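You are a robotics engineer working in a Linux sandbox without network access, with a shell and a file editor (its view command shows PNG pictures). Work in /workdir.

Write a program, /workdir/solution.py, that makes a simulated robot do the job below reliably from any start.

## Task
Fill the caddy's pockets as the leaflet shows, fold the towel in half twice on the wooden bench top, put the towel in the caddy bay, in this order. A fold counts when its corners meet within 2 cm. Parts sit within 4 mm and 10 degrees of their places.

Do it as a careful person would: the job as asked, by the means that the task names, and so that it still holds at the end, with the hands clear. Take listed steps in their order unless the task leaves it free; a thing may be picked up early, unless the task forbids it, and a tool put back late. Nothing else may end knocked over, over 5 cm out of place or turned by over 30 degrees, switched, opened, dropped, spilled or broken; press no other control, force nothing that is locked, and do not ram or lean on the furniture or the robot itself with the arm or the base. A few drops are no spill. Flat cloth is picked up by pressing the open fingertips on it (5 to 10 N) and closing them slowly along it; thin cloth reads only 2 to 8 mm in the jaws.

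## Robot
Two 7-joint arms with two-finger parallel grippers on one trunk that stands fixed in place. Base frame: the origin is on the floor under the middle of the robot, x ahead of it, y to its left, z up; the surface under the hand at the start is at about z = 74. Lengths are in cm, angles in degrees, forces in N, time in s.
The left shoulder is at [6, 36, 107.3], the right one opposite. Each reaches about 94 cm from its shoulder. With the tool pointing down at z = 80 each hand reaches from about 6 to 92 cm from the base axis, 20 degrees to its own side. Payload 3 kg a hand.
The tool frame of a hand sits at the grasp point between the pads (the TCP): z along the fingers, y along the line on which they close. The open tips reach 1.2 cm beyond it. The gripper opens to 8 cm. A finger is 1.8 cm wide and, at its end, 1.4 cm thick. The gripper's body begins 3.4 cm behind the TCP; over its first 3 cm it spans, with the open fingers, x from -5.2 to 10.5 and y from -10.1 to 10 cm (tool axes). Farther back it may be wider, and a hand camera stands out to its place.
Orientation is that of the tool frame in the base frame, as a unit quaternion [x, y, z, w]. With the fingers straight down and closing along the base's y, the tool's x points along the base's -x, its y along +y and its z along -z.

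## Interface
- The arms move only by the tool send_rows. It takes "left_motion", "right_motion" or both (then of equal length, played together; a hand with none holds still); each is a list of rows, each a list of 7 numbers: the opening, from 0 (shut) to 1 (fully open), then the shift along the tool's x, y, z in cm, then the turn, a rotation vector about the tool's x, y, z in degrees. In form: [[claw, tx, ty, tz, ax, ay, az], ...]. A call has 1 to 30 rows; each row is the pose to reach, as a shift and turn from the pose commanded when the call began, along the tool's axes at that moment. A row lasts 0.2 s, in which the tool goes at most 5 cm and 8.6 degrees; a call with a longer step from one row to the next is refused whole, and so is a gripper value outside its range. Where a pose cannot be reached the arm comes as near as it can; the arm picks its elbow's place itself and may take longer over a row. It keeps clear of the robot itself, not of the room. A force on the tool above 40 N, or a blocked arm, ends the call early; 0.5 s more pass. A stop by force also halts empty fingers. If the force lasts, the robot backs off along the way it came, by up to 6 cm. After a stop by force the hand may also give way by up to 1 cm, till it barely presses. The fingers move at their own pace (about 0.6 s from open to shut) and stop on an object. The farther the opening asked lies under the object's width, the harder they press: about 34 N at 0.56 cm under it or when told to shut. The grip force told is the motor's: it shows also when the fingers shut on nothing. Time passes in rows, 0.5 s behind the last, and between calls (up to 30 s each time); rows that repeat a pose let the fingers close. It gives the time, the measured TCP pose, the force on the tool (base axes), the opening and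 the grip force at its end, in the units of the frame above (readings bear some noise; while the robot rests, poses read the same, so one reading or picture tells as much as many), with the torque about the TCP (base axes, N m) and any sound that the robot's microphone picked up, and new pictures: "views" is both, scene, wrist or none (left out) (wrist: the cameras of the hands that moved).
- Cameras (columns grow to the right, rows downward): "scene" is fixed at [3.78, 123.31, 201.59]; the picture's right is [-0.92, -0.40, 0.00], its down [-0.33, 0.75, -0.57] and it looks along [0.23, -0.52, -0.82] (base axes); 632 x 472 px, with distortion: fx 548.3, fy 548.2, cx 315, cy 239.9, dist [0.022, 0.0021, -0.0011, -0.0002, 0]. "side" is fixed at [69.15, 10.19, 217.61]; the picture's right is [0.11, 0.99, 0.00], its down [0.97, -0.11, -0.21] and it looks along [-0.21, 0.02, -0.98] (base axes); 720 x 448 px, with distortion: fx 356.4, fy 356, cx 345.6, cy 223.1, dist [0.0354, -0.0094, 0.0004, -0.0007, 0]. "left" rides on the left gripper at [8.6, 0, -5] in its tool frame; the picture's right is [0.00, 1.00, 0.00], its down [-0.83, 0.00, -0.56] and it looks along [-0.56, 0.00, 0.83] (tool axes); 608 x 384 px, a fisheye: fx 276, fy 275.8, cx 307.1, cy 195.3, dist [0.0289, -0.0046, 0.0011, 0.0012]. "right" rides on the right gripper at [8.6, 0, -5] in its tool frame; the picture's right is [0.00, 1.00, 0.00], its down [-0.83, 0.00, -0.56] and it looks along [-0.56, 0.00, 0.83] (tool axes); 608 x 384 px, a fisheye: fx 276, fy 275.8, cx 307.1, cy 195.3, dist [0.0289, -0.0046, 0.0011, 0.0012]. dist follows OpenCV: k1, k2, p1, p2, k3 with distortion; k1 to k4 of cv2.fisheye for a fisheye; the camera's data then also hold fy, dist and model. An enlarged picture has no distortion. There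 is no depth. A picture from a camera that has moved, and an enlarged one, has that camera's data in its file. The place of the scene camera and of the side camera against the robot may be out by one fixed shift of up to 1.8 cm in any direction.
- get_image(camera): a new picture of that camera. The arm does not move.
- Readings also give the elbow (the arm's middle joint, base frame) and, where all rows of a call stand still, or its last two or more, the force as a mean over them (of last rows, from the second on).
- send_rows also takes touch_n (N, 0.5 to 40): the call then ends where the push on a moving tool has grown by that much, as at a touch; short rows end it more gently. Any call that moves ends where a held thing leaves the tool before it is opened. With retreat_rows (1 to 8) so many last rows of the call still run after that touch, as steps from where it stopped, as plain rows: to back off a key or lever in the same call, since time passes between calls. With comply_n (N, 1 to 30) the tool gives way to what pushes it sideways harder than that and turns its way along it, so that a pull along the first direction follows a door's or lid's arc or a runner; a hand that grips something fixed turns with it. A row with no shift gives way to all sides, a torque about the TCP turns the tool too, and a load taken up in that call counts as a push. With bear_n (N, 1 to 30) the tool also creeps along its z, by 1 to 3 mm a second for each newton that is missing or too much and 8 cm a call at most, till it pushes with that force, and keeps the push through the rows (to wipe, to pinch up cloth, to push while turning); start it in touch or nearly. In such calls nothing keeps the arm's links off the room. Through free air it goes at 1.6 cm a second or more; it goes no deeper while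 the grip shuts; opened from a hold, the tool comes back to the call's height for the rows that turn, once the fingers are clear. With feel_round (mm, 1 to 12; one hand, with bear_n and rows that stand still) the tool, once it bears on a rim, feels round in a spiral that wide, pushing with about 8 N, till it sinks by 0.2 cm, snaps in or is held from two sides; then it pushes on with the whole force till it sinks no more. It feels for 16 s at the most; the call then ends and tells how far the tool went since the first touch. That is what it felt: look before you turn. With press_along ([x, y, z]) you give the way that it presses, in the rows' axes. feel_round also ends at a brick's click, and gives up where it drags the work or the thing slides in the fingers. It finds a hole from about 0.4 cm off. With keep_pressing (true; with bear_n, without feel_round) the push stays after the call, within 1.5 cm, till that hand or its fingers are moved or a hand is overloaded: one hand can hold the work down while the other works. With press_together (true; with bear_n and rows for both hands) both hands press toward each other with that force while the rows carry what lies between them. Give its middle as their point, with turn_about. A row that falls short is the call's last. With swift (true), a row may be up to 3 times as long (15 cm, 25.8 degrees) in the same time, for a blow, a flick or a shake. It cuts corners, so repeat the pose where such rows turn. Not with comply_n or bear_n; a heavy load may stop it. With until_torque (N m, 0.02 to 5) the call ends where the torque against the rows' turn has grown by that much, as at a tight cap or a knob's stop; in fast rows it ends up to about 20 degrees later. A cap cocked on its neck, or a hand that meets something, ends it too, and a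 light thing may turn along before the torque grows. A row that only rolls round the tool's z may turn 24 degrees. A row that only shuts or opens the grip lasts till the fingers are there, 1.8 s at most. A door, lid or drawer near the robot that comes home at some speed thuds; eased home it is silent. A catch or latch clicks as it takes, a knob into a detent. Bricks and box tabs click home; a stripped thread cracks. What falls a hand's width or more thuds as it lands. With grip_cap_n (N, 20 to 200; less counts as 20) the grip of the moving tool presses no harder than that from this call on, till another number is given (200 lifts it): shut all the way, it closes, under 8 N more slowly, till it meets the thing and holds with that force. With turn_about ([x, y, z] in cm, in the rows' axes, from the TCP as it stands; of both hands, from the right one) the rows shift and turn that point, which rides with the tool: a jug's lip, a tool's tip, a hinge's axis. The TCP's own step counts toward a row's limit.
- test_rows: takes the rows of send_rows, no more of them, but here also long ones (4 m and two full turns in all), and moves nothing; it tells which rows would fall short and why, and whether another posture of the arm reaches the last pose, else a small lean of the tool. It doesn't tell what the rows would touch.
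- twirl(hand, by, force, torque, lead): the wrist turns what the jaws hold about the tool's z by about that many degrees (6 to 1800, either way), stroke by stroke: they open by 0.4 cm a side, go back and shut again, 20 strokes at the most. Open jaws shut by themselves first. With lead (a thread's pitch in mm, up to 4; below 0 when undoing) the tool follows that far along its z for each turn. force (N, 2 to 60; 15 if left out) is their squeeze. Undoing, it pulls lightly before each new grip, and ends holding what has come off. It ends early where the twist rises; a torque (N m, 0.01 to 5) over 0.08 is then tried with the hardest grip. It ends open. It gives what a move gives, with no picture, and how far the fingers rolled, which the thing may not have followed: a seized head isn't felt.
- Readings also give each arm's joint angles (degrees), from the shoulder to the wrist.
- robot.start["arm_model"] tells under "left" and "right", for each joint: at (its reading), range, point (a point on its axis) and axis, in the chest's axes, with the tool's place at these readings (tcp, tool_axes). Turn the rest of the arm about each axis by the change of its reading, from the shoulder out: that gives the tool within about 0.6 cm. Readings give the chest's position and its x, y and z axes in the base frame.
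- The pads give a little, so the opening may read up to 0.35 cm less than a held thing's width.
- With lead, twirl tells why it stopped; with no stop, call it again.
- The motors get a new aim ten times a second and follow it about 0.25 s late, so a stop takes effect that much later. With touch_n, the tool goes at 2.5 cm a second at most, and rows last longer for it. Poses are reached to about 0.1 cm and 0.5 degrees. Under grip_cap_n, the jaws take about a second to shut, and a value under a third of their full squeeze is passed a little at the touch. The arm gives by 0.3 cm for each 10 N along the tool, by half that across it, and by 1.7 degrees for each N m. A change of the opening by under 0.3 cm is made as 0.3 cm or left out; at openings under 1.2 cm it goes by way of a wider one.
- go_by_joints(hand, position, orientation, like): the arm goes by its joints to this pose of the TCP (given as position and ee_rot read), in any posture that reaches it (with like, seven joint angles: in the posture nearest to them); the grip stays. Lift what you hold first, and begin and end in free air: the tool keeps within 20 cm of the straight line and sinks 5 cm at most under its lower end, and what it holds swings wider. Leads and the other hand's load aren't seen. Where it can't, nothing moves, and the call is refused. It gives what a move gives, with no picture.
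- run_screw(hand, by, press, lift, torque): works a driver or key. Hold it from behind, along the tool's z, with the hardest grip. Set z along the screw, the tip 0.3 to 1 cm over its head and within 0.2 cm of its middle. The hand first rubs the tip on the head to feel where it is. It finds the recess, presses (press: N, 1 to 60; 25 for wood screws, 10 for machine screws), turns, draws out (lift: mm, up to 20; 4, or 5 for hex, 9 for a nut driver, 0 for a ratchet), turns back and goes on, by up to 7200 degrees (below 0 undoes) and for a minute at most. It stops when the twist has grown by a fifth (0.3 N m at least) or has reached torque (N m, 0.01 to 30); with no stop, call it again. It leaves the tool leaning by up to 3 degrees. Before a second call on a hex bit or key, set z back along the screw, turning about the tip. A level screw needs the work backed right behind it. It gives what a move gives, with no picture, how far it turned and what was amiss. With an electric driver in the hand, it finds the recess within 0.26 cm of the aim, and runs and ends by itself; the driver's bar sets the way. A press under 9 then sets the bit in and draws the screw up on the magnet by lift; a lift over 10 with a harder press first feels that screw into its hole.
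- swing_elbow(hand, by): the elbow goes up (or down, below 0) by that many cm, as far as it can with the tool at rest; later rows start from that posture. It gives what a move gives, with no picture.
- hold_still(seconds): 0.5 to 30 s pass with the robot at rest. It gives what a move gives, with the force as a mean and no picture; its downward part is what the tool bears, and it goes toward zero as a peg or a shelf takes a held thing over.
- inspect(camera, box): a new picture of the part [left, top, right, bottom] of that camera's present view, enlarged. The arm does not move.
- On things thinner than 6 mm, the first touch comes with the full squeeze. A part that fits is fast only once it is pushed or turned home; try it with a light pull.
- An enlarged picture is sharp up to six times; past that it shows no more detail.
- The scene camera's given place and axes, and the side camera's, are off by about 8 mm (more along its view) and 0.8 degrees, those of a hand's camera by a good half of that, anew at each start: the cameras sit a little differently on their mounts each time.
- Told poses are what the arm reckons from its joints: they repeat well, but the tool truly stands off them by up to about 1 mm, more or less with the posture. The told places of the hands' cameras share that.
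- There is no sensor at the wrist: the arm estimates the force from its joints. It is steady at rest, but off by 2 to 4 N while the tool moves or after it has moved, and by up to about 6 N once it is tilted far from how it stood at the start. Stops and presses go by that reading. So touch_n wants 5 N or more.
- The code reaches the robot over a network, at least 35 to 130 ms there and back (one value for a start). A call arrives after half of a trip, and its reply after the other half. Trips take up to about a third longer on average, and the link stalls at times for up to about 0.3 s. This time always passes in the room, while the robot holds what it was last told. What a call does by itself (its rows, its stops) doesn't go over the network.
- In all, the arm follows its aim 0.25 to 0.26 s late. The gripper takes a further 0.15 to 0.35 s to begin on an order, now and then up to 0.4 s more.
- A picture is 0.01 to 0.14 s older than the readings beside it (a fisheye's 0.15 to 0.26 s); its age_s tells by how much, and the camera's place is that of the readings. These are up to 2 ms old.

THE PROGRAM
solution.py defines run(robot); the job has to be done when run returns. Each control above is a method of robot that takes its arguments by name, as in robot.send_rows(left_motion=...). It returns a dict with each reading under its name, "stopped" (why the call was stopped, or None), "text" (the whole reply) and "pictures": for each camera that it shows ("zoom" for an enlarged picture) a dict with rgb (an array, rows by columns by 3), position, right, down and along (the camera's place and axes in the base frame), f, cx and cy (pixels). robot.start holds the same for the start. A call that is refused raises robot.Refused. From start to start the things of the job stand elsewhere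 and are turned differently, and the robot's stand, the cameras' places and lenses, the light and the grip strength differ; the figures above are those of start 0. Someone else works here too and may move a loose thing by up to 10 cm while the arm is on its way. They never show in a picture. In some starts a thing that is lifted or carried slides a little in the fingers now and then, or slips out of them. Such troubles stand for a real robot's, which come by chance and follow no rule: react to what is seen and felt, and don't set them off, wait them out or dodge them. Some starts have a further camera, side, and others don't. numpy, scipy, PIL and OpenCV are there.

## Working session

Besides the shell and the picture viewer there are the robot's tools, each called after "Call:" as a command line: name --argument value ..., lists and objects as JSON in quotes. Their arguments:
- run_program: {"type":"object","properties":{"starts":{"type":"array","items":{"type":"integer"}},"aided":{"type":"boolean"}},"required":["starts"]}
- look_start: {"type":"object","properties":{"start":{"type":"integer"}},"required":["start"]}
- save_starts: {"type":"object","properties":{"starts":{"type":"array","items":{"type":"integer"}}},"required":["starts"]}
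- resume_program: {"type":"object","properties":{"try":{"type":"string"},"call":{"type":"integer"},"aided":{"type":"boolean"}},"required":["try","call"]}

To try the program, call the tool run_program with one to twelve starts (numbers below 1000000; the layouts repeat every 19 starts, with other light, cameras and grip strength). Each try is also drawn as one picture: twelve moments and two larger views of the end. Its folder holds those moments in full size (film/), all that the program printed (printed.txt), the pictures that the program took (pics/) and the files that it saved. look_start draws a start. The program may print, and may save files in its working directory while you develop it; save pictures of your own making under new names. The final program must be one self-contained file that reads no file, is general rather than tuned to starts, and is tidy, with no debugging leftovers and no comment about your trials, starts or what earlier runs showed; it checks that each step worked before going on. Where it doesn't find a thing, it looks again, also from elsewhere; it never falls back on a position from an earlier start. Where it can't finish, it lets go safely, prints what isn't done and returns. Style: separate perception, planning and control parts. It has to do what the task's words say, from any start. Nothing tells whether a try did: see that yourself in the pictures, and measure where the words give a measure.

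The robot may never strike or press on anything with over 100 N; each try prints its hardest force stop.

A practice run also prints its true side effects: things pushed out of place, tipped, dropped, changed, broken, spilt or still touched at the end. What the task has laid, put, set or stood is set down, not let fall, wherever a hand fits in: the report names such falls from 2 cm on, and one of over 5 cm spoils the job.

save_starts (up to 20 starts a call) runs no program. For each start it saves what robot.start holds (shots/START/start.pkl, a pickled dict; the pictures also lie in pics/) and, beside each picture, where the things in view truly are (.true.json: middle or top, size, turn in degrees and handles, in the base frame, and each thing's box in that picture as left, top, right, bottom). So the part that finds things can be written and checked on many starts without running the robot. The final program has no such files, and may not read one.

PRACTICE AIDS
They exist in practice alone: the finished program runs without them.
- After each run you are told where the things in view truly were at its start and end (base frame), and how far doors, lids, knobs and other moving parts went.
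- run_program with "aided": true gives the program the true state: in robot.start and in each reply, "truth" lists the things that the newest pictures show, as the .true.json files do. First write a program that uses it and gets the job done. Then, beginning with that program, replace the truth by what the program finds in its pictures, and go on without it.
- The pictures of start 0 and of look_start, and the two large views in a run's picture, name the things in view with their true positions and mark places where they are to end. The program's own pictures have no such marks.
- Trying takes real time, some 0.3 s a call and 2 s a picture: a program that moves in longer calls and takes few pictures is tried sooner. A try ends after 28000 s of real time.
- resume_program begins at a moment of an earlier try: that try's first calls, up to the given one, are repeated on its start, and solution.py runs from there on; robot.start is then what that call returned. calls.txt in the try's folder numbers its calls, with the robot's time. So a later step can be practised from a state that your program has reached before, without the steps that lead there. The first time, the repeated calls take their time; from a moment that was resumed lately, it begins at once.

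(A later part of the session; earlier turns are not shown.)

```bash
cd /workdir; ls; wc -l src/*.py
```

```text
__pycache__
build.py
cam.py
dev.py
ed.py
ex.py
kin.py
mont.py
pics
queue.txt
runs
shots
solution.py
src
start0
t1.py
t10.py
t11.py
t12.py
t13.py
t14.py
t15.py
t16.py
t17.py
t2.py
t3.py
t4.py
t5.py
t6.py
t7.py
t8.py
t9.py
tab.py
v
   98 src/a_head.py
  155 src/b_models.py
  285 src/c_view.py
  385 src/d_find.py
  315 src/e_plan.py
  113 src/f_control.py
  247 src/g_parts.py
    5 src/z_run.py
 1603 total
```

```bash
cd /workdir; cat src/a_head.py src/b_models.py
```

```text
"""Kit a pit caddy: fill its pockets as the leaflet shows, fold the towel twice, lay it in the bay.

Lengths are in cm, angles in degrees, forces in N; poses are in the robot's base frame.
"""
import copy
import functools
import itertools
from dataclasses import dataclass, field, replace

import cv2
import numpy as np
from scipy import ndimage
from scipy.spatial import ConvexHull
from scipy.spatial.transform import Rotation
import pickle, time, os  # DEV
np.set_printoptions(precision=2, suppress=True, linewidth=200)  # DEV
cv2.setNumThreads(1)  # DEV
T0 = time.time()  # DEV
def LOG(*a):  # DEV
    with open('log.txt', 'a') as f: print(f'[{time.time() - T0:.0f}]', *a, file=f)  # DEV


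# ======================================================================================
# Geometry
# ======================================================================================

X, Y, Z = np.eye(3)


def vec(*values):
    return np.array(values, float)


def unit(v):
    v = np.asarray(v, float)
    return v / (np.linalg.norm(v, axis=-1, keepdims=True) + 1e-12)


def turn(axis, degrees):
    """Rotation matrix about an axis."""
    return Rotation.from_rotvec(unit(axis) * np.radians(degrees)).as_matrix()


def rotvec(matrix):
    """Rotation vector of a matrix, in degrees."""
    return Rotation.from_matrix(matrix).as_rotvec(degrees=True)


def heading(v):
    return float(np.degrees(np.arctan2(v[1], v[0])))


def angle_between(a, b):
    return float(np.degrees(np.arccos(np.clip(unit(a) @ unit(b), -1, 1))))


def wrap(degrees, period=360.0):
    return (degrees + period / 2) % period - period / 2


class Pose:
    """A rigid transform: rotation matrix R and position p."""

    def __init__(self, p=(0, 0, 0), R=np.eye(3)):
        self.p, self.R = np.array(p, float), np.array(R, float)

    def __matmul__(self, other):
        return Pose(self.p + self.R @ other.p, self.R @ other.R)

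    def __call__(self, points):
        return np.asarray(points, float) @ self.R.T + self.p

    def __repr__(self): return f'<{self.p} yaw {heading(self.R[:, 0]):.1f} z {self.R[:, 2]}>'  # DEV
    def inv(self):
        return Pose(-self.R.T @ self.p, self.R.T)

    def shifted(self, shift):
        return Pose(self.p + shift, self.R)

    def nudged(self, step):
        """Moved by a shift and a rotation vector (radians), both along its own axes."""
        return self @ Pose(step[:3], Rotation.from_rotvec(step[3:]).as_matrix())

    def towards(self, other, share):
        spin = Rotation.from_rotvec(share * rotvec(self.R.T @ other.R), degrees=True)
        return Pose(self.p + share * (other.p - self.p), self.R @ spin.as_matrix())

    def gap(self, other):
        """Distance and angle to another pose."""
        return np.linalg.norm(self.p - other.p), np.linalg.norm(rotvec(self.R.T @ other.R))
VERBOSE = False  # DEV
OFF = 0.3  # DEV
def TRUE(arms, part):  # DEV
    names = {'servo': 'spare servo', 'motor': 'spare motor', 'cell': 'purple cell'}  # DEV
    c = part.pose((part.kind.corners.min(0) + part.kind.corners.max(0)) / 2)  # DEV
    T = [t for t in getattr(arms, 'truth', None) or [] if t['name'] == names.get(part.kind.name, part.kind.name)]  # DEV
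    t = min(T, key=lambda t: np.linalg.norm(c - t['centre']), default=None)  # DEV
    return f"| err {c - t['centre']} T{part.tilt:.1f}/{t['tilt']} y{wrap(heading(part.pose.R[:, 0]) - t['yaw']):.1f}" if t else ''  # DEV


# ======================================================================================
# Models: the shapes of the hand and of the things
# ======================================================================================

TABLE = 74.0            # height of the bench tops
BENCH_EDGE = 30.5       # x of the wooden bench's near edge
TIP = 1.2               # the finger tips reach this far beyond the TCP
OPEN = 8.0              # widest opening of the jaws


@dataclass(eq=False)
class Solid:
    """A convex piece of a model, with the colour class that it shows (None: no telling colour)."""
    corners: np.ndarray
    colour: str = None
    facing: np.ndarray = None       # a flat patch is seen from this side only
    depth: float = 0.0              # a flat patch may lie this deep under its rim
    covered: tuple = ()             # the ends of a cylinder that other pieces hide: -1 bottom, 1 top


def box(x, y, z, colour=None, facing=None):
    spans = [s if isinstance(s, tuple) else (-s / 2, s / 2) for s in (x, y, z)]
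    return Solid(np.unique(list(itertools.product(*spans)), axis=0).astype(float), colour, facing)


def rounded(solid, radius):
    """A box with its edges rounded off."""
    signs = np.sign(solid.corners - solid.corners.mean(0))
    bulges = unit(np.vstack([np.eye(3), 1 - np.eye(3), np.ones(3)]))
    return replace(solid, corners=(solid.corners[:, None] + radius * signs[:, None] * (bulges - 1)).reshape(-1, 3))


def cylinder(diameter, z, colour=None, x=0.0, **more):
    angles = np.linspace(0, 2 * np.pi, 24, endpoint=False)
    ring = [(x + diameter / 2 * np.cos(a), diameter / 2 * np.sin(a), h) for h in sorted(set(z)) for a in angles]
    return Solid(np.array(ring), colour, **more)


def disc(diameter, z, colour, x=0.0):
    return cylinder(diameter, (z, z), colour, x, facing=Z)


def hand_boxes(opening):
    """The gripper as boxes (low corner, high corner) in the tool frame; the fingers come first."""
    h = opening / 2
    finger = [((-0.9, h, -1.0), (0.9, h + 1.4, TIP)),
              ((-1.1, h + 0.3, -2.2), (1.1, h + 2.0, -1.0)),
              ((-1.1, h + 0.6, -3.6), (1.1, h + 2.6, -2.2))]
    mirrored = [((lo[0], -hi[1], lo[2]), (hi[0], -lo[1], hi[2])) for lo, hi in finger]
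    body = [((-2.4, -10.1, -5.0), (2.4, 10.1, -3.4)),
            ((-3.2, -10.4, -11.0), (3.2, 10.4, -5.0)),
            ((-5.2, -3.0, -9.0), (0.0, 3.0, -3.5)),
            ((0.0, -2.0, -10.0), (10.5, 2.0, -3.5)),
            ((-5.0, -5.0, -30.0), (5.0, 5.0, -11.0))]
    return np.array(finger + mirrored + body, float)


def well(x, y, size, rim, floor, colour):
    """The floor of a round (one size) or oblong (two sizes) recess."""
    solid = disc(size[0], rim, colour) if len(size) == 1 else box(*size, (rim, rim), colour, Z)
    return replace(solid, corners=solid.corners + (x, y, 0), depth=rim - floor)


@dataclass(eq=False)
class Mark:
    """A printed patch that tells a part's faces apart: its frame, size and pattern of brightness."""
    frame: Pose
    size: tuple
    pattern: np.ndarray


def lettering(text, ink):
    """The pattern of a line of text that fills the middle of its patch; ink is 1 (light) or -1 (dark)."""
    sheet = np.zeros((120, 600), np.uint8)
    cv2.putText(sheet, text, (20, 90), cv2.FONT_HERSHEY_SIMPLEX, 2.5, 255, 9)
    x, y, w, h = cv2.boundingRect(sheet)
    line = cv2.resize(sheet[y:y + h, x:x + w], (40, 10), interpolation=cv2.INTER_AREA)
    return ink * np.pad(line, 3).astype(np.float32)


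@dataclass(eq=False)
class Kind:
    """A kind of part. Its frame is at the middle of its foot, z up and x along its long side."""
    name: str
    size: tuple             # of the body that the jaws hold: length, thickness, height
    solids: list
    marks: tuple = ()

    @property
    def round(self):
        return self.size[0] == self.size[1]

    @property
    def colour(self):
        return self.solids[0].colour

    @property
    def corners(self):
        return np.vstack([s.corners for s in self.solids])

    @property
    def middle(self):
        return Z * self.size[2] / 2

    def above(self, height):
        """What shows of the part when it is sunk this deep into a hole."""
        return [replace(s, corners=np.maximum(s.corners, (-np.inf, -np.inf, height))) for s in self.solids]


SEAM = -np.pad(np.ones((1, 20), np.float32), ((4, 4), (0, 0)))
BATTERY = Kind('battery pack', (5.6, 2.0, 6.6),
               [rounded(box(5.6, 2.0, (0, 6.6), 'green'), 0.35), box(1.6, 0.7, (6.6, 7.2), 'yellow')],
               (Mark(Pose((0, -1.0, 4.5), turn(X, 90)), (4.4, 1.6), lettering('7.4 V', 1)),))
CELL = Kind('cell', (2.1, 2.1, 6.9), [cylinder(2.08, (0, 6.88), 'purple')],
            (Mark(Pose((0, 0, 6.9)), (1.8, 1.8),
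                  np.float32(np.hypot(*np.mgrid[-0.9:0.9:12j, -0.9:0.9:12j]) < 0.75)),))
MOTOR = Kind('motor', (3.6, 3.6, 5.2),
             [cylinder(3.6, (1.5, 4.05), 'black', covered=(-1, 1)), disc(3.5, 5.2, 'grey'),
              cylinder(3.6, (0, 5.2)), cylinder(1.3, (5.2, 5.55)), cylinder(0.32, (5.55, 6.8))])
FUSES = Kind('fuse case', (4.5, 2.3, 4.4), [rounded(box(4.46, 2.26, (0, 4.4), 'yellow'), 0.15)],
             (Mark(Pose((0, 0, 4.4)), (3.55, 1.15), lettering('FUSES', -1)),
              Mark(Pose((0, -1.13, 3.7), turn(X, 90)), (3.4, 0.7), SEAM),
              Mark(Pose((0, 1.13, 3.7), turn(X, -90)), (3.4, 0.7), SEAM)))
POT = Kind('grease pot', (3.3, 3.3, 5.0),
           [cylinder(3.34, (3.8, 4.95), 'red', covered=(-1,)), cylinder(3.2, (0, 3.8), 'white', covered=(1,))],
           (Mark(Pose((0, 0, 5.0)), (2.7, 0.75), lettering('GREASE', 1)),))
SERVO = Kind('servo', (4.0, 2.0, 3.7),
             [rounded(box(4.0, 2.0, (0, 3.7), 'blue'), 0.08), cylinder(1.88, (3.82, 4.12), 'white', x=1.0),
              box((-2.7, -2.0), 1.8, (2.7, 2.95), 'blue'), box((2.0, 2.7), 1.8, (2.7, 2.95), 'blue')])

# The caddy's frame is at the middle of its underside, x along the row of pockets, y toward the bay.
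# The pockets are listed in the leaflet's order: part, middle, size.
POCKETS = [(BATTERY, (12.4, -10.0), (2.2, 5.8)),
           (CELL, (7.7, -8.05), (2.26,)),
           (CELL, (7.7, -11.95), (2.26,)),
           (MOTOR, (2.5, -10.0), (3.8,)),
           (FUSES, (-2.7, -10.0), (2.4, 4.6)),
           (POT, (-7.7, -10.0), (3.4,)),
           (SERVO, (-12.6, -10.0), (2.2, 4.2))]
CADDY_FLOOR, FOAM_TOP, CADDY_RIM = 0.6, 2.6, 3.0
CADDY = [box(30.6, 28.4, (0.0, CADDY_RIM), 'orange'), well(0, -10, (29.8, 7.6), CADDY_RIM, FOAM_TOP, 'foam')]
POCKET_FLOORS = [well(*middle, size, FOAM_TOP - 0.13, CADDY_FLOOR, 'orange') for _, middle, size in POCKETS]
CADDY_BODY = [box(30.6, 28.4, (0, CADDY_FLOOR)), box(30.6, (-14.2, -6.0), (0, FOAM_TOP))]
CADDY_BODY += [box(30.6, (y, y + 0.4), (0, CADDY_RIM)) for y in (-14.2, -6.2, 13.8)]
CADDY_BODY += [box((x, x + 0.4), 28.4, (0, CADDY_RIM)) for x in (-15.3, 14.9)]

# The spares board has a block with two holes for cells at its +x end.
BOARD_TOP, BLOCK_TOP = 1.1, 2.5
BOARD = [box((-14.8, 10.7), 9.0, (0, BOARD_TOP), 'brown'), box((10.7, 14.8), 9.0, (0, BLOCK_TOP))]
BLOCK_HOLES = [(12.4, -2.2), (12.4, 2.2)]

# The leaflet leans back from its foot; its frame is at the right end of the foot.
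LEAFLET = [Solid(np.array([(x, y, z) for x, z in ((0, 0), (20, 0), (12, 27), (20, 27)) for y in (0, 43)], float))]
```

```bash
cd /workdir; cat src/f_control.py src/g_parts.py src/z_run.py
```

```text
# ======================================================================================
# Control: the arms and their cameras
# ======================================================================================

HANDS = ('left', 'right')


class Stuck(Exception):
    """A step of the job cannot be done."""


@dataclass
class Step:
    """A corner of a hand's path. What is left out stays as it is."""
    pose: Pose = None
    opening: float = None
    rows: int = 1           # at least so many rows are taken to get there


class Arms:
    """The robot's controls, in terms of poses in the base frame."""

    def __init__(self, robot):
        self.robot, self.reply = robot, robot.start
        self.openings = {hand: min(self.width(hand), OPEN) for hand in HANDS}
        self.mounts = {hand: Mount() for hand in HANDS}
        self.reach = {}

    def pose(self, hand):
        return Pose(self.reply[f'{hand}_position'], Rotation.from_quat(self.reply[f'{hand}_ee_rot']).as_matrix())

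    def width(self, hand):
        return self.reply[f'{hand}_width']

    def force(self, hand):
        return vec(*self.reply.get(f'{hand}_mean force', self.reply[f'{hand}_wrist_force']))

    def _rows(self, hand, poses, openings):
        start = self.pose(hand).inv()
        return [[float(np.clip(opening / OPEN, 0, 1)), *map(float, (start @ pose).p), *map(float, rotvec(start.R @ pose.R))]
                for pose, opening in zip(poses, openings)]

    def follow(self, paths, speed=4.5, spin=7.5, **options):
        """Lead one or both hands through their steps together. Tells whether they got to the end.

        speed (cm) and spin (degrees) limit each row; the options are those of send_rows.
        """
        poses, openings = {h: [self.pose(h)] for h in paths}, {h: [self.openings[h]] for h in paths}
        for steps in zip(*paths.values()):
            ends = {h: step.pose or poses[h][-1] for h, step in zip(paths, steps)}
            count = int(np.ceil(max([step.rows for step in steps]
                                    + [np.linalg.norm(ends[h].p - poses[h][-1].p) / speed for h in paths]
                                    + [turn_between(h, poses[h][-1], ends[h]) / spin for h in paths])))
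            for hand, step in zip(paths, steps):
                poses[hand] += steps_between(hand, poses[hand][-1], ends[hand], count)
                last = openings[hand][-1]
                openings[hand] += list(np.linspace(last, last if step.opening is None else step.opening, count + 1)[1:])
        total = len(next(iter(poses.values()))) - 1
        for rows in np.array_split(np.arange(1, total + 1), (total + 29) // 30):
            part = slice(rows[0], rows[-1] + 1)
            motions = {f'{h}_motion': self._rows(h, poses[h][part], openings[h][part]) for h in paths}
            try:
                self.reply = self.robot.send_rows(**motions, **options)
            except self.robot.Refused:
                LOG('REFUSED', __import__('sys').exc_info()[1])  # DEV
                return False
            self.openings.update({h: openings[h][rows[-1]] for h in paths})
            gaps = [self.pose(h).gap(poses[h][rows[-1]]) for h in paths]
            if VERBOSE or self.reply['stopped']: LOG('  ', self.reply['time_s'], (self.reply['stopped'] or '')[:60], *[f'{h[0]} {self.pose(h).p} F{self.force(h)} w{self.width(h)}' for h in paths], np.round(gaps, 2).tolist())  # DEV
            if self.reply['stopped'] or any(gap[0] > (3.0 if 'bear_n' in options else 0.8) or gap[1] > 4 for gap in gaps):
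                if not self.reply['stopped']: LOG('   SHORT', np.round(gaps, 2).tolist(), [poses[h][rows[-1]] for h in paths], self.reply['text'][:200].replace('\n', ' | '))  # DEV
                return False
        return True

    def go(self, hand, *poses, opening=None, **options):
        return self.follow({hand: [Step(pose, opening) for pose in poses]}, **options)

    def set_jaws(self, hand, opening):
        """Open or shut the jaws where the hand is, and return the width that they come to."""
        self.follow({hand: [Step(opening=opening)]})
        return self.width(hand)

    def can_reach(self, hand, pose):
        """Does the arm get to a pose by way of a point above it?"""
        key = (hand, *(pose.p / 3).round(), *(pose.R.ravel() * 6).round())
        if key not in self.reach:
            start = self.pose(hand)
            above = Pose((*pose.p[:2], max(pose.p[2], TABLE + 14)), pose.R)
            poses = steps_between(hand, start, above, 2 + int(turn_between(hand, start, above) / 45)) + [pose]
            try:
                answer = self.robot.test_rows(**{f'{hand}_motion': self._rows(hand, poses, [OPEN] * len(poses))})
                self.reach[key] = 'every row is in reach' in answer['text']
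            except self.robot.Refused:
                self.reach[key] = False
            if not self.reach[key]: LOG('   out of reach', pose, 'from', start, len(poses), answer['text'][:330].replace('\n', ' | '))  # DEV
        return self.reach[key]

    def _view(self, hand, picture):
        return View(picture, self.mounts[hand], self.pose(hand), self.width(hand))

    def look(self, hand):
        reply = self.robot.get_image(camera=hand)
        self.truth = reply.get('truth')  # DEV
        return self._view(hand, reply['pictures'][hand])

    def look_closer(self, hand, view, points):
        """An enlarged picture of some points in the hand camera's present view."""
        uv, (rows, cols) = view.project(points), view.raw.shape[:2]
        middle, half = (uv.min(0) + uv.max(0)) / 2, max(np.ptp(uv, axis=0).max() / 2 + 15, 50)
        box = np.clip([*(middle - half), *(middle + half)], 0, [cols - 1, rows - 1] * 2)
        return self._view(hand, self.robot.inspect(camera=hand, box=[int(edge) for edge in box])['pictures']['zoom'])


# ======================================================================================
# The job, first step: the parts go into their pockets
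# ======================================================================================

WIDE_SEARCH = (1.5, 1.0, 0.6, 0.4, 0.25, 0.2)
PARKING = {'left': Pose((36, 62, 106), tool_turn(0)), 'right': Pose((36, -45, 106), tool_turn(0))}


class Kitting:
    """Fills the caddy's pockets with the right hand."""
    hand = 'right'

    def __init__(self, arms):
        self.arms, self.scene, self.planner = arms, None, None

    # ---- looking

    def fly(self, end, opening=None, load=None):
        """Move over everything to a pose; load is a part in the jaws and its grip."""
        start = self.arms.pose(self.hand)
        points = hand_points(OPEN)
        if load:
            points = np.vstack([points, load[1].frame.inv()(part_points(load[0].kind))])
        relief = Relief(self.scene, without=load[:1] if load else ())
        up, across, _ = flight(self.hand, start, end, relief, points)
        return self.arms.follow({self.hand: [Step(up), Step(across, opening)]})

    def view_from(self, target, yaw, slant, distance):
        pose = viewpoint(self.hand, target, yaw, slant, distance)
        if self.scene and self.scene.clutter is not None:
            self.fly(pose, OPEN)
        else:
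            self.arms.go(self.hand, pose, opening=OPEN)
        return self.arms.look(self.hand)

    def sight_caddy(self):
        """A picture from above that shows the caddy, and the caddy's rough pose."""
        for y in (-12, 10, -34):
            view = self.view_from(vec(50, y, TABLE), 0, 20, 42)
            if self.scene is None:
                balance_colours(view)
            caddy = spot_caddy(view)
            if caddy:
                return view, caddy
        raise Stuck('the caddy was not found')

    def survey(self, side=0.0):
        """Look at the caddy and the spares from five sides and bring the scene up to date."""
        first, caddy = self.sight_caddy()
        middle = caddy((0, -20, 2)) + side * Y
        views = [first] + [self.view_from(middle + offset, *angles) for offset, *angles in
                           (((0, 0, 0), -60, 40, 32), ((-9, -1, 0), 30, 12, 27),
                            ((0, -2, 0), 90, 48, 32), ((11, -1, 0), 130, 15, 27))]
        if self.scene is None:
            self.scene = Scene(calibrate(views, caddy))
            self.scene.leaflet = find_leaflet(views, self.scene.caddy)
            self.planner = MovePlanner(self.hand, self.scene, functools.partial(self.arms.can_reach, self.hand))
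        else:
            self.scene.move_caddy(refit_caddy(views, caddy, [], WIDE_SEARCH)[0])
        scene = self.scene
        scene.board = find_board(views, scene.caddy)
        known = [rated(fit_level(part, views, (0.5, 0.3, 0.2)), views) if scene.is_home(part)
                 else polish(part, views, scene)[1] for part in scene.parts]
        scene.parts = [part for part in known if part.quality > 0.4]
        missing = [kind for kind, _, _ in POCKETS]
        for part in scene.parts:
            missing.remove(part.kind)
        if missing:
            y = scene.caddy.p[1]
            scene.parts += find_parts(views, missing, scene, (26, y - 52 + min(side, 0), TABLE + 0.3),
                                      (80, y + 15 + max(side, 0), TABLE + 9))
        map_benches(views, scene)
        LOG('survey', scene.caddy, 'mount', self.arms.mounts['right'].error, *[f'\n    {p.kind.name} {p.centre} T{p.tilt:.0f} y{heading(p.pose.R[:, 0]):.0f} q{p.quality:.2f} {"home" * scene.is_home(p)}' for p in scene.parts])  # DEV

    def examine(self, part):
        """Look at a part from both its ends and from above. Tells whether it is still there."""
        along = heading(part.pose.R[:, 2] if part.tilt > 10 else part.pose.R[:, 1])
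        middle = middle_yaw(self.hand, part.centre)
        yaws = sorted((middle + wrap(along + offset - middle) for offset in (0, 180)),
                      reverse=yaw_and_lean(self.hand, self.arms.pose(self.hand))[0] > middle)
        views = [self.view_from(part.centre, yaw, slant, 21)
                 for yaw, slant in ((yaws[0], 45), (np.mean(yaws), 20), (yaws[1], 45))]
        seen = fit_part(part.kind, part.centre, views, self.scene, [part])
        LOG('examined', part.kind.name, seen.centre, f'T{seen.tilt:.0f} q{seen.quality:.2f}', seen.pose, 'moved', np.round(seen.pose.gap(part.pose), 2), TRUE(self.arms, seen))  # DEV
        part.pose, part.sunk, part.examined = seen.pose, seen.sunk, seen.quality > 0.4
        return part.examined

    def choose_part(self, pocket):
        """The part that is to go into a pocket: one that stands upright and near it, if there is a choice."""
        for side in (0, -15, 15, None):
            spares = [p for p in self.scene.parts if p.kind is pocket[0] and not self.scene.is_home(p)]
            if spares or side is None:
                goal = self.scene.goal(pocket).p
                return min(spares, key=lambda p: p.tilt + np.linalg.norm(p.centre - goal), default=None)
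            self.survey(side)

    # ---- handling

    def take(self, move):
        """Grip a part, after a last look at it. Tells whether it is in the jaws."""
        arms, hand, part, stop = self.arms, self.hand, move.part, move.take
        hover = stop.tool.shifted(7 * way_in(stop.tool))
        if not self.fly(hover, stop.opening):
            return False
        view = arms.look(hand)
        seen = rated(fit_level(part, [view], (0.6, 0.3, 0.2)), [view])
        shift = np.linalg.norm(seen.centre - part.centre)
        LOG('hover', seen.centre - part.centre, f'turn {seen.pose.gap(part.pose)[1]:.1f} q{seen.quality:.2f}', TRUE(arms, seen))  # DEV
        if seen.quality < 0.3 or shift > 0.7:
            return False
        tool = seen.pose @ part.pose.inv() @ stop.tool
        arms.go(hand, tool.shifted(7 * way_in(tool)))
        arms.go(hand, tool, touch_n=8)
        if np.linalg.norm(arms.pose(hand).p - tool.p) < 0.4:
            width = arms.set_jaws(hand, 0)
            LOG('gripped', width, 'of', move.grip.width, 'off', arms.pose(hand).p - tool.p, arms.force(hand))  # DEV
            if abs(width - move.grip.width + 0.15) < 0.5:
                return True
            arms.set_jaws(hand, stop.opening)
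        arms.go(hand, hover, speed=2)
        return False

    def measure_grip(self, move):
        """The grip as the camera shows it, or None if the part is gone; the caddy is checked on the way."""
        arms, hand, kind = self.arms, self.hand, move.part.kind
        if arms.width(hand) < 1.0:
            return None
        view = arms.look(hand)
        held = move.grip.frame.inv()
        close = arms.look_closer(hand, view, (view.tool @ held)(kind.corners))
        quality, fitted = fit_held(kind, held, [close])
        LOG('held', fitted.p - held.p, f'pitch {rotvec(fitted.R @ held.R.T)[1]:.1f} q{quality:.2f} w{arms.width(hand)}', TRUE(arms, Part(kind, view.tool @ fitted)))  # DEV
        if move.pocket:
            parts = [Part(kind, view.tool @ fitted)] + [part for part in self.scene.parts if part is not move.part]
            caddy, share = refit_caddy([view], self.scene.caddy, parts)
            LOG('caddy', caddy.p - self.scene.caddy.p, f'{heading(caddy.R[:, 0]):.2f} q{share:.2f}')  # DEV
            if share < 0.3:
                caddy, share = refit_caddy([view], spot_caddy(view) or caddy, parts, WIDE_SEARCH)
            if share >= 0.3:
                self.scene.move_caddy(caddy)
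        return replace(move.grip, frame=fitted.inv()) if quality > 0.25 else move.grip

    def carry(self, move):
        """Bring a held part over its destination, planning anew if it has turned in the jaws."""
        for _ in range(3):
            self.fly(move.leave.tool, load=(move.part, move.grip))
            grip = self.measure_grip(move)
            if grip is None:
                return None
            move = self.planner.revised(move, grip, self.arms.pose(self.hand)) or replace(move, grip=grip, pocket=None)
            tool = self.arms.pose(self.hand)
            if np.linalg.norm((tool.p - move.leave.tool.p)[:2]) < 1.0 and tool.gap(move.leave.tool)[1] < 10:
                break
        return move

    def seat(self, move):
        """Lower a held part into its pocket. Tells whether it went in."""
        arms, hand = self.arms, self.hand
        in_caddy = self.scene.caddy.inv() @ move.leave.part
        drop = (move.leave.tool.p - move.leave.part(move.grip.frame.p))[2]
        depth = FOAM_TOP - CADDY_FLOOR

        def tool_at(height):
            return (self.scene.caddy @ in_caddy @ move.grip.frame).shifted(Z * height)

        for _ in range(3):
            arms.go(hand, Pose((*tool_at(0).p[:2], arms.pose(hand).p[2]), tool_at(0).R), tool_at(depth + 0.7), speed=2)
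            move.grip = self.measure_grip(move)
            if move.grip is None:
                return False
            off = turn(Z, np.random.uniform(0, 360)) @ X * OFF  # DEV
            arms.go(hand, tool_at(depth + 0.4).shifted(off))
            arms.go(hand, tool_at(drop).shifted(off), speed=0.4, touch_n=7)
            if arms.pose(hand).p[2] - tool_at(0).p[2] > 0.9:
                p0 = arms.pose(hand).p  # DEV
                arms.follow({hand: [Step(rows=3)]}, bear_n=8, feel_round=4)
                LOG('FEEL', move.part.kind.name, 'off', off, 'depth', round(p0[2] - tool_at(0).p[2], 2), 'went', arms.pose(hand).p - p0, [l for l in arms.reply['text'].split('\n') if 'fe' in l or 'stop' in l])  # DEV
            short = arms.pose(hand).p[2] - tool_at(drop).p[2]
            LOG('seat short', round(short, 2), arms.pose(hand).p - tool_at(drop).p, arms.force(hand))  # DEV
            if short + drop < 0.9:
                return True
        arms.go(hand, tool_at(depth + 1))
        return False

    def let_go(self, move):
        arms, hand = self.arms, self.hand
        arms.set_jaws(hand, arms.width(hand) + 0.85)
        arms.go(hand, arms.pose(hand).shifted(5 * Z), speed=2)

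    def set_down(self, move):
        self.arms.go(self.hand, move.leave.tool.shifted(Z), speed=2)
        self.arms.go(self.hand, move.leave.tool.shifted(-0.05 * Z), speed=0.3, touch_n=6)
        self.let_go(move)
        move.part.pose, move.part.sunk, move.part.examined = move.leave.part, 0.0, False

    def perform(self, move):
        """Carry out a move. Tells whether the part is seen to be where it should be afterwards."""
        move = self.take(move) and self.carry(move)
        if not move:
            return False
        part, pocket = move.part, move.pocket
        if pocket and not self.seat(move):
            move = move.grip and self.planner.revised(replace(move, pocket=None), move.grip, self.arms.pose(self.hand))
            move = move and self.carry(move)
            if not move:
                return False
            pocket = None
        if not pocket:
            self.set_down(move)
            return self.examine(part)
        self.let_go(move)
        view = self.arms.look(self.hand)
        part.pose, part.sunk = self.scene.goal(pocket), FOAM_TOP - CADDY_FLOOR
        self.scene.move_caddy(refit_caddy([view], self.scene.caddy, self.scene.parts)[0])
        seen = rated(fit_level(part, [view], (0.5, 0.3, 0.2)), [view])
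        LOG('placed', part.kind.name, seen.centre - part.centre, f'q{seen.quality:.2f}', TRUE(self.arms, seen))  # DEV
        return seen.quality > 0.3 and self.scene.holds(pocket, seen)

    def fill(self, pocket):
        for _ in range(8):
            if self.scene.is_filled(pocket):
                return
            part = self.choose_part(pocket)
            if self.scene.is_filled(pocket) or part is None:
                return
            if part.tilt > 3 and not part.examined and not self.examine(part):
                self.survey()
                continue
            move = self.planner.next_move(part, pocket)
            if not (move and self.perform(move)):
                LOG('FAILED' if move else 'NO MOVE', part.kind.name)  # DEV
                self.survey()

    def run(self):
        """Fill all pockets, and return the names of the parts that are not in them in the end."""
        self.arms.go('left', PARKING['left'])
        self.survey()
        for _ in range(2):
            for pocket in POCKETS:
                self.fill(pocket)
            self.survey()
            missing = [pocket[0].name for pocket in POCKETS if not self.scene.is_filled(pocket)]
            if not missing:
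                break
        return missing


def run(robot):
    arms = Arms(robot)
    LOG('missing', Kitting(arms).run(), arms.reply['time_s'])  # DEV
```

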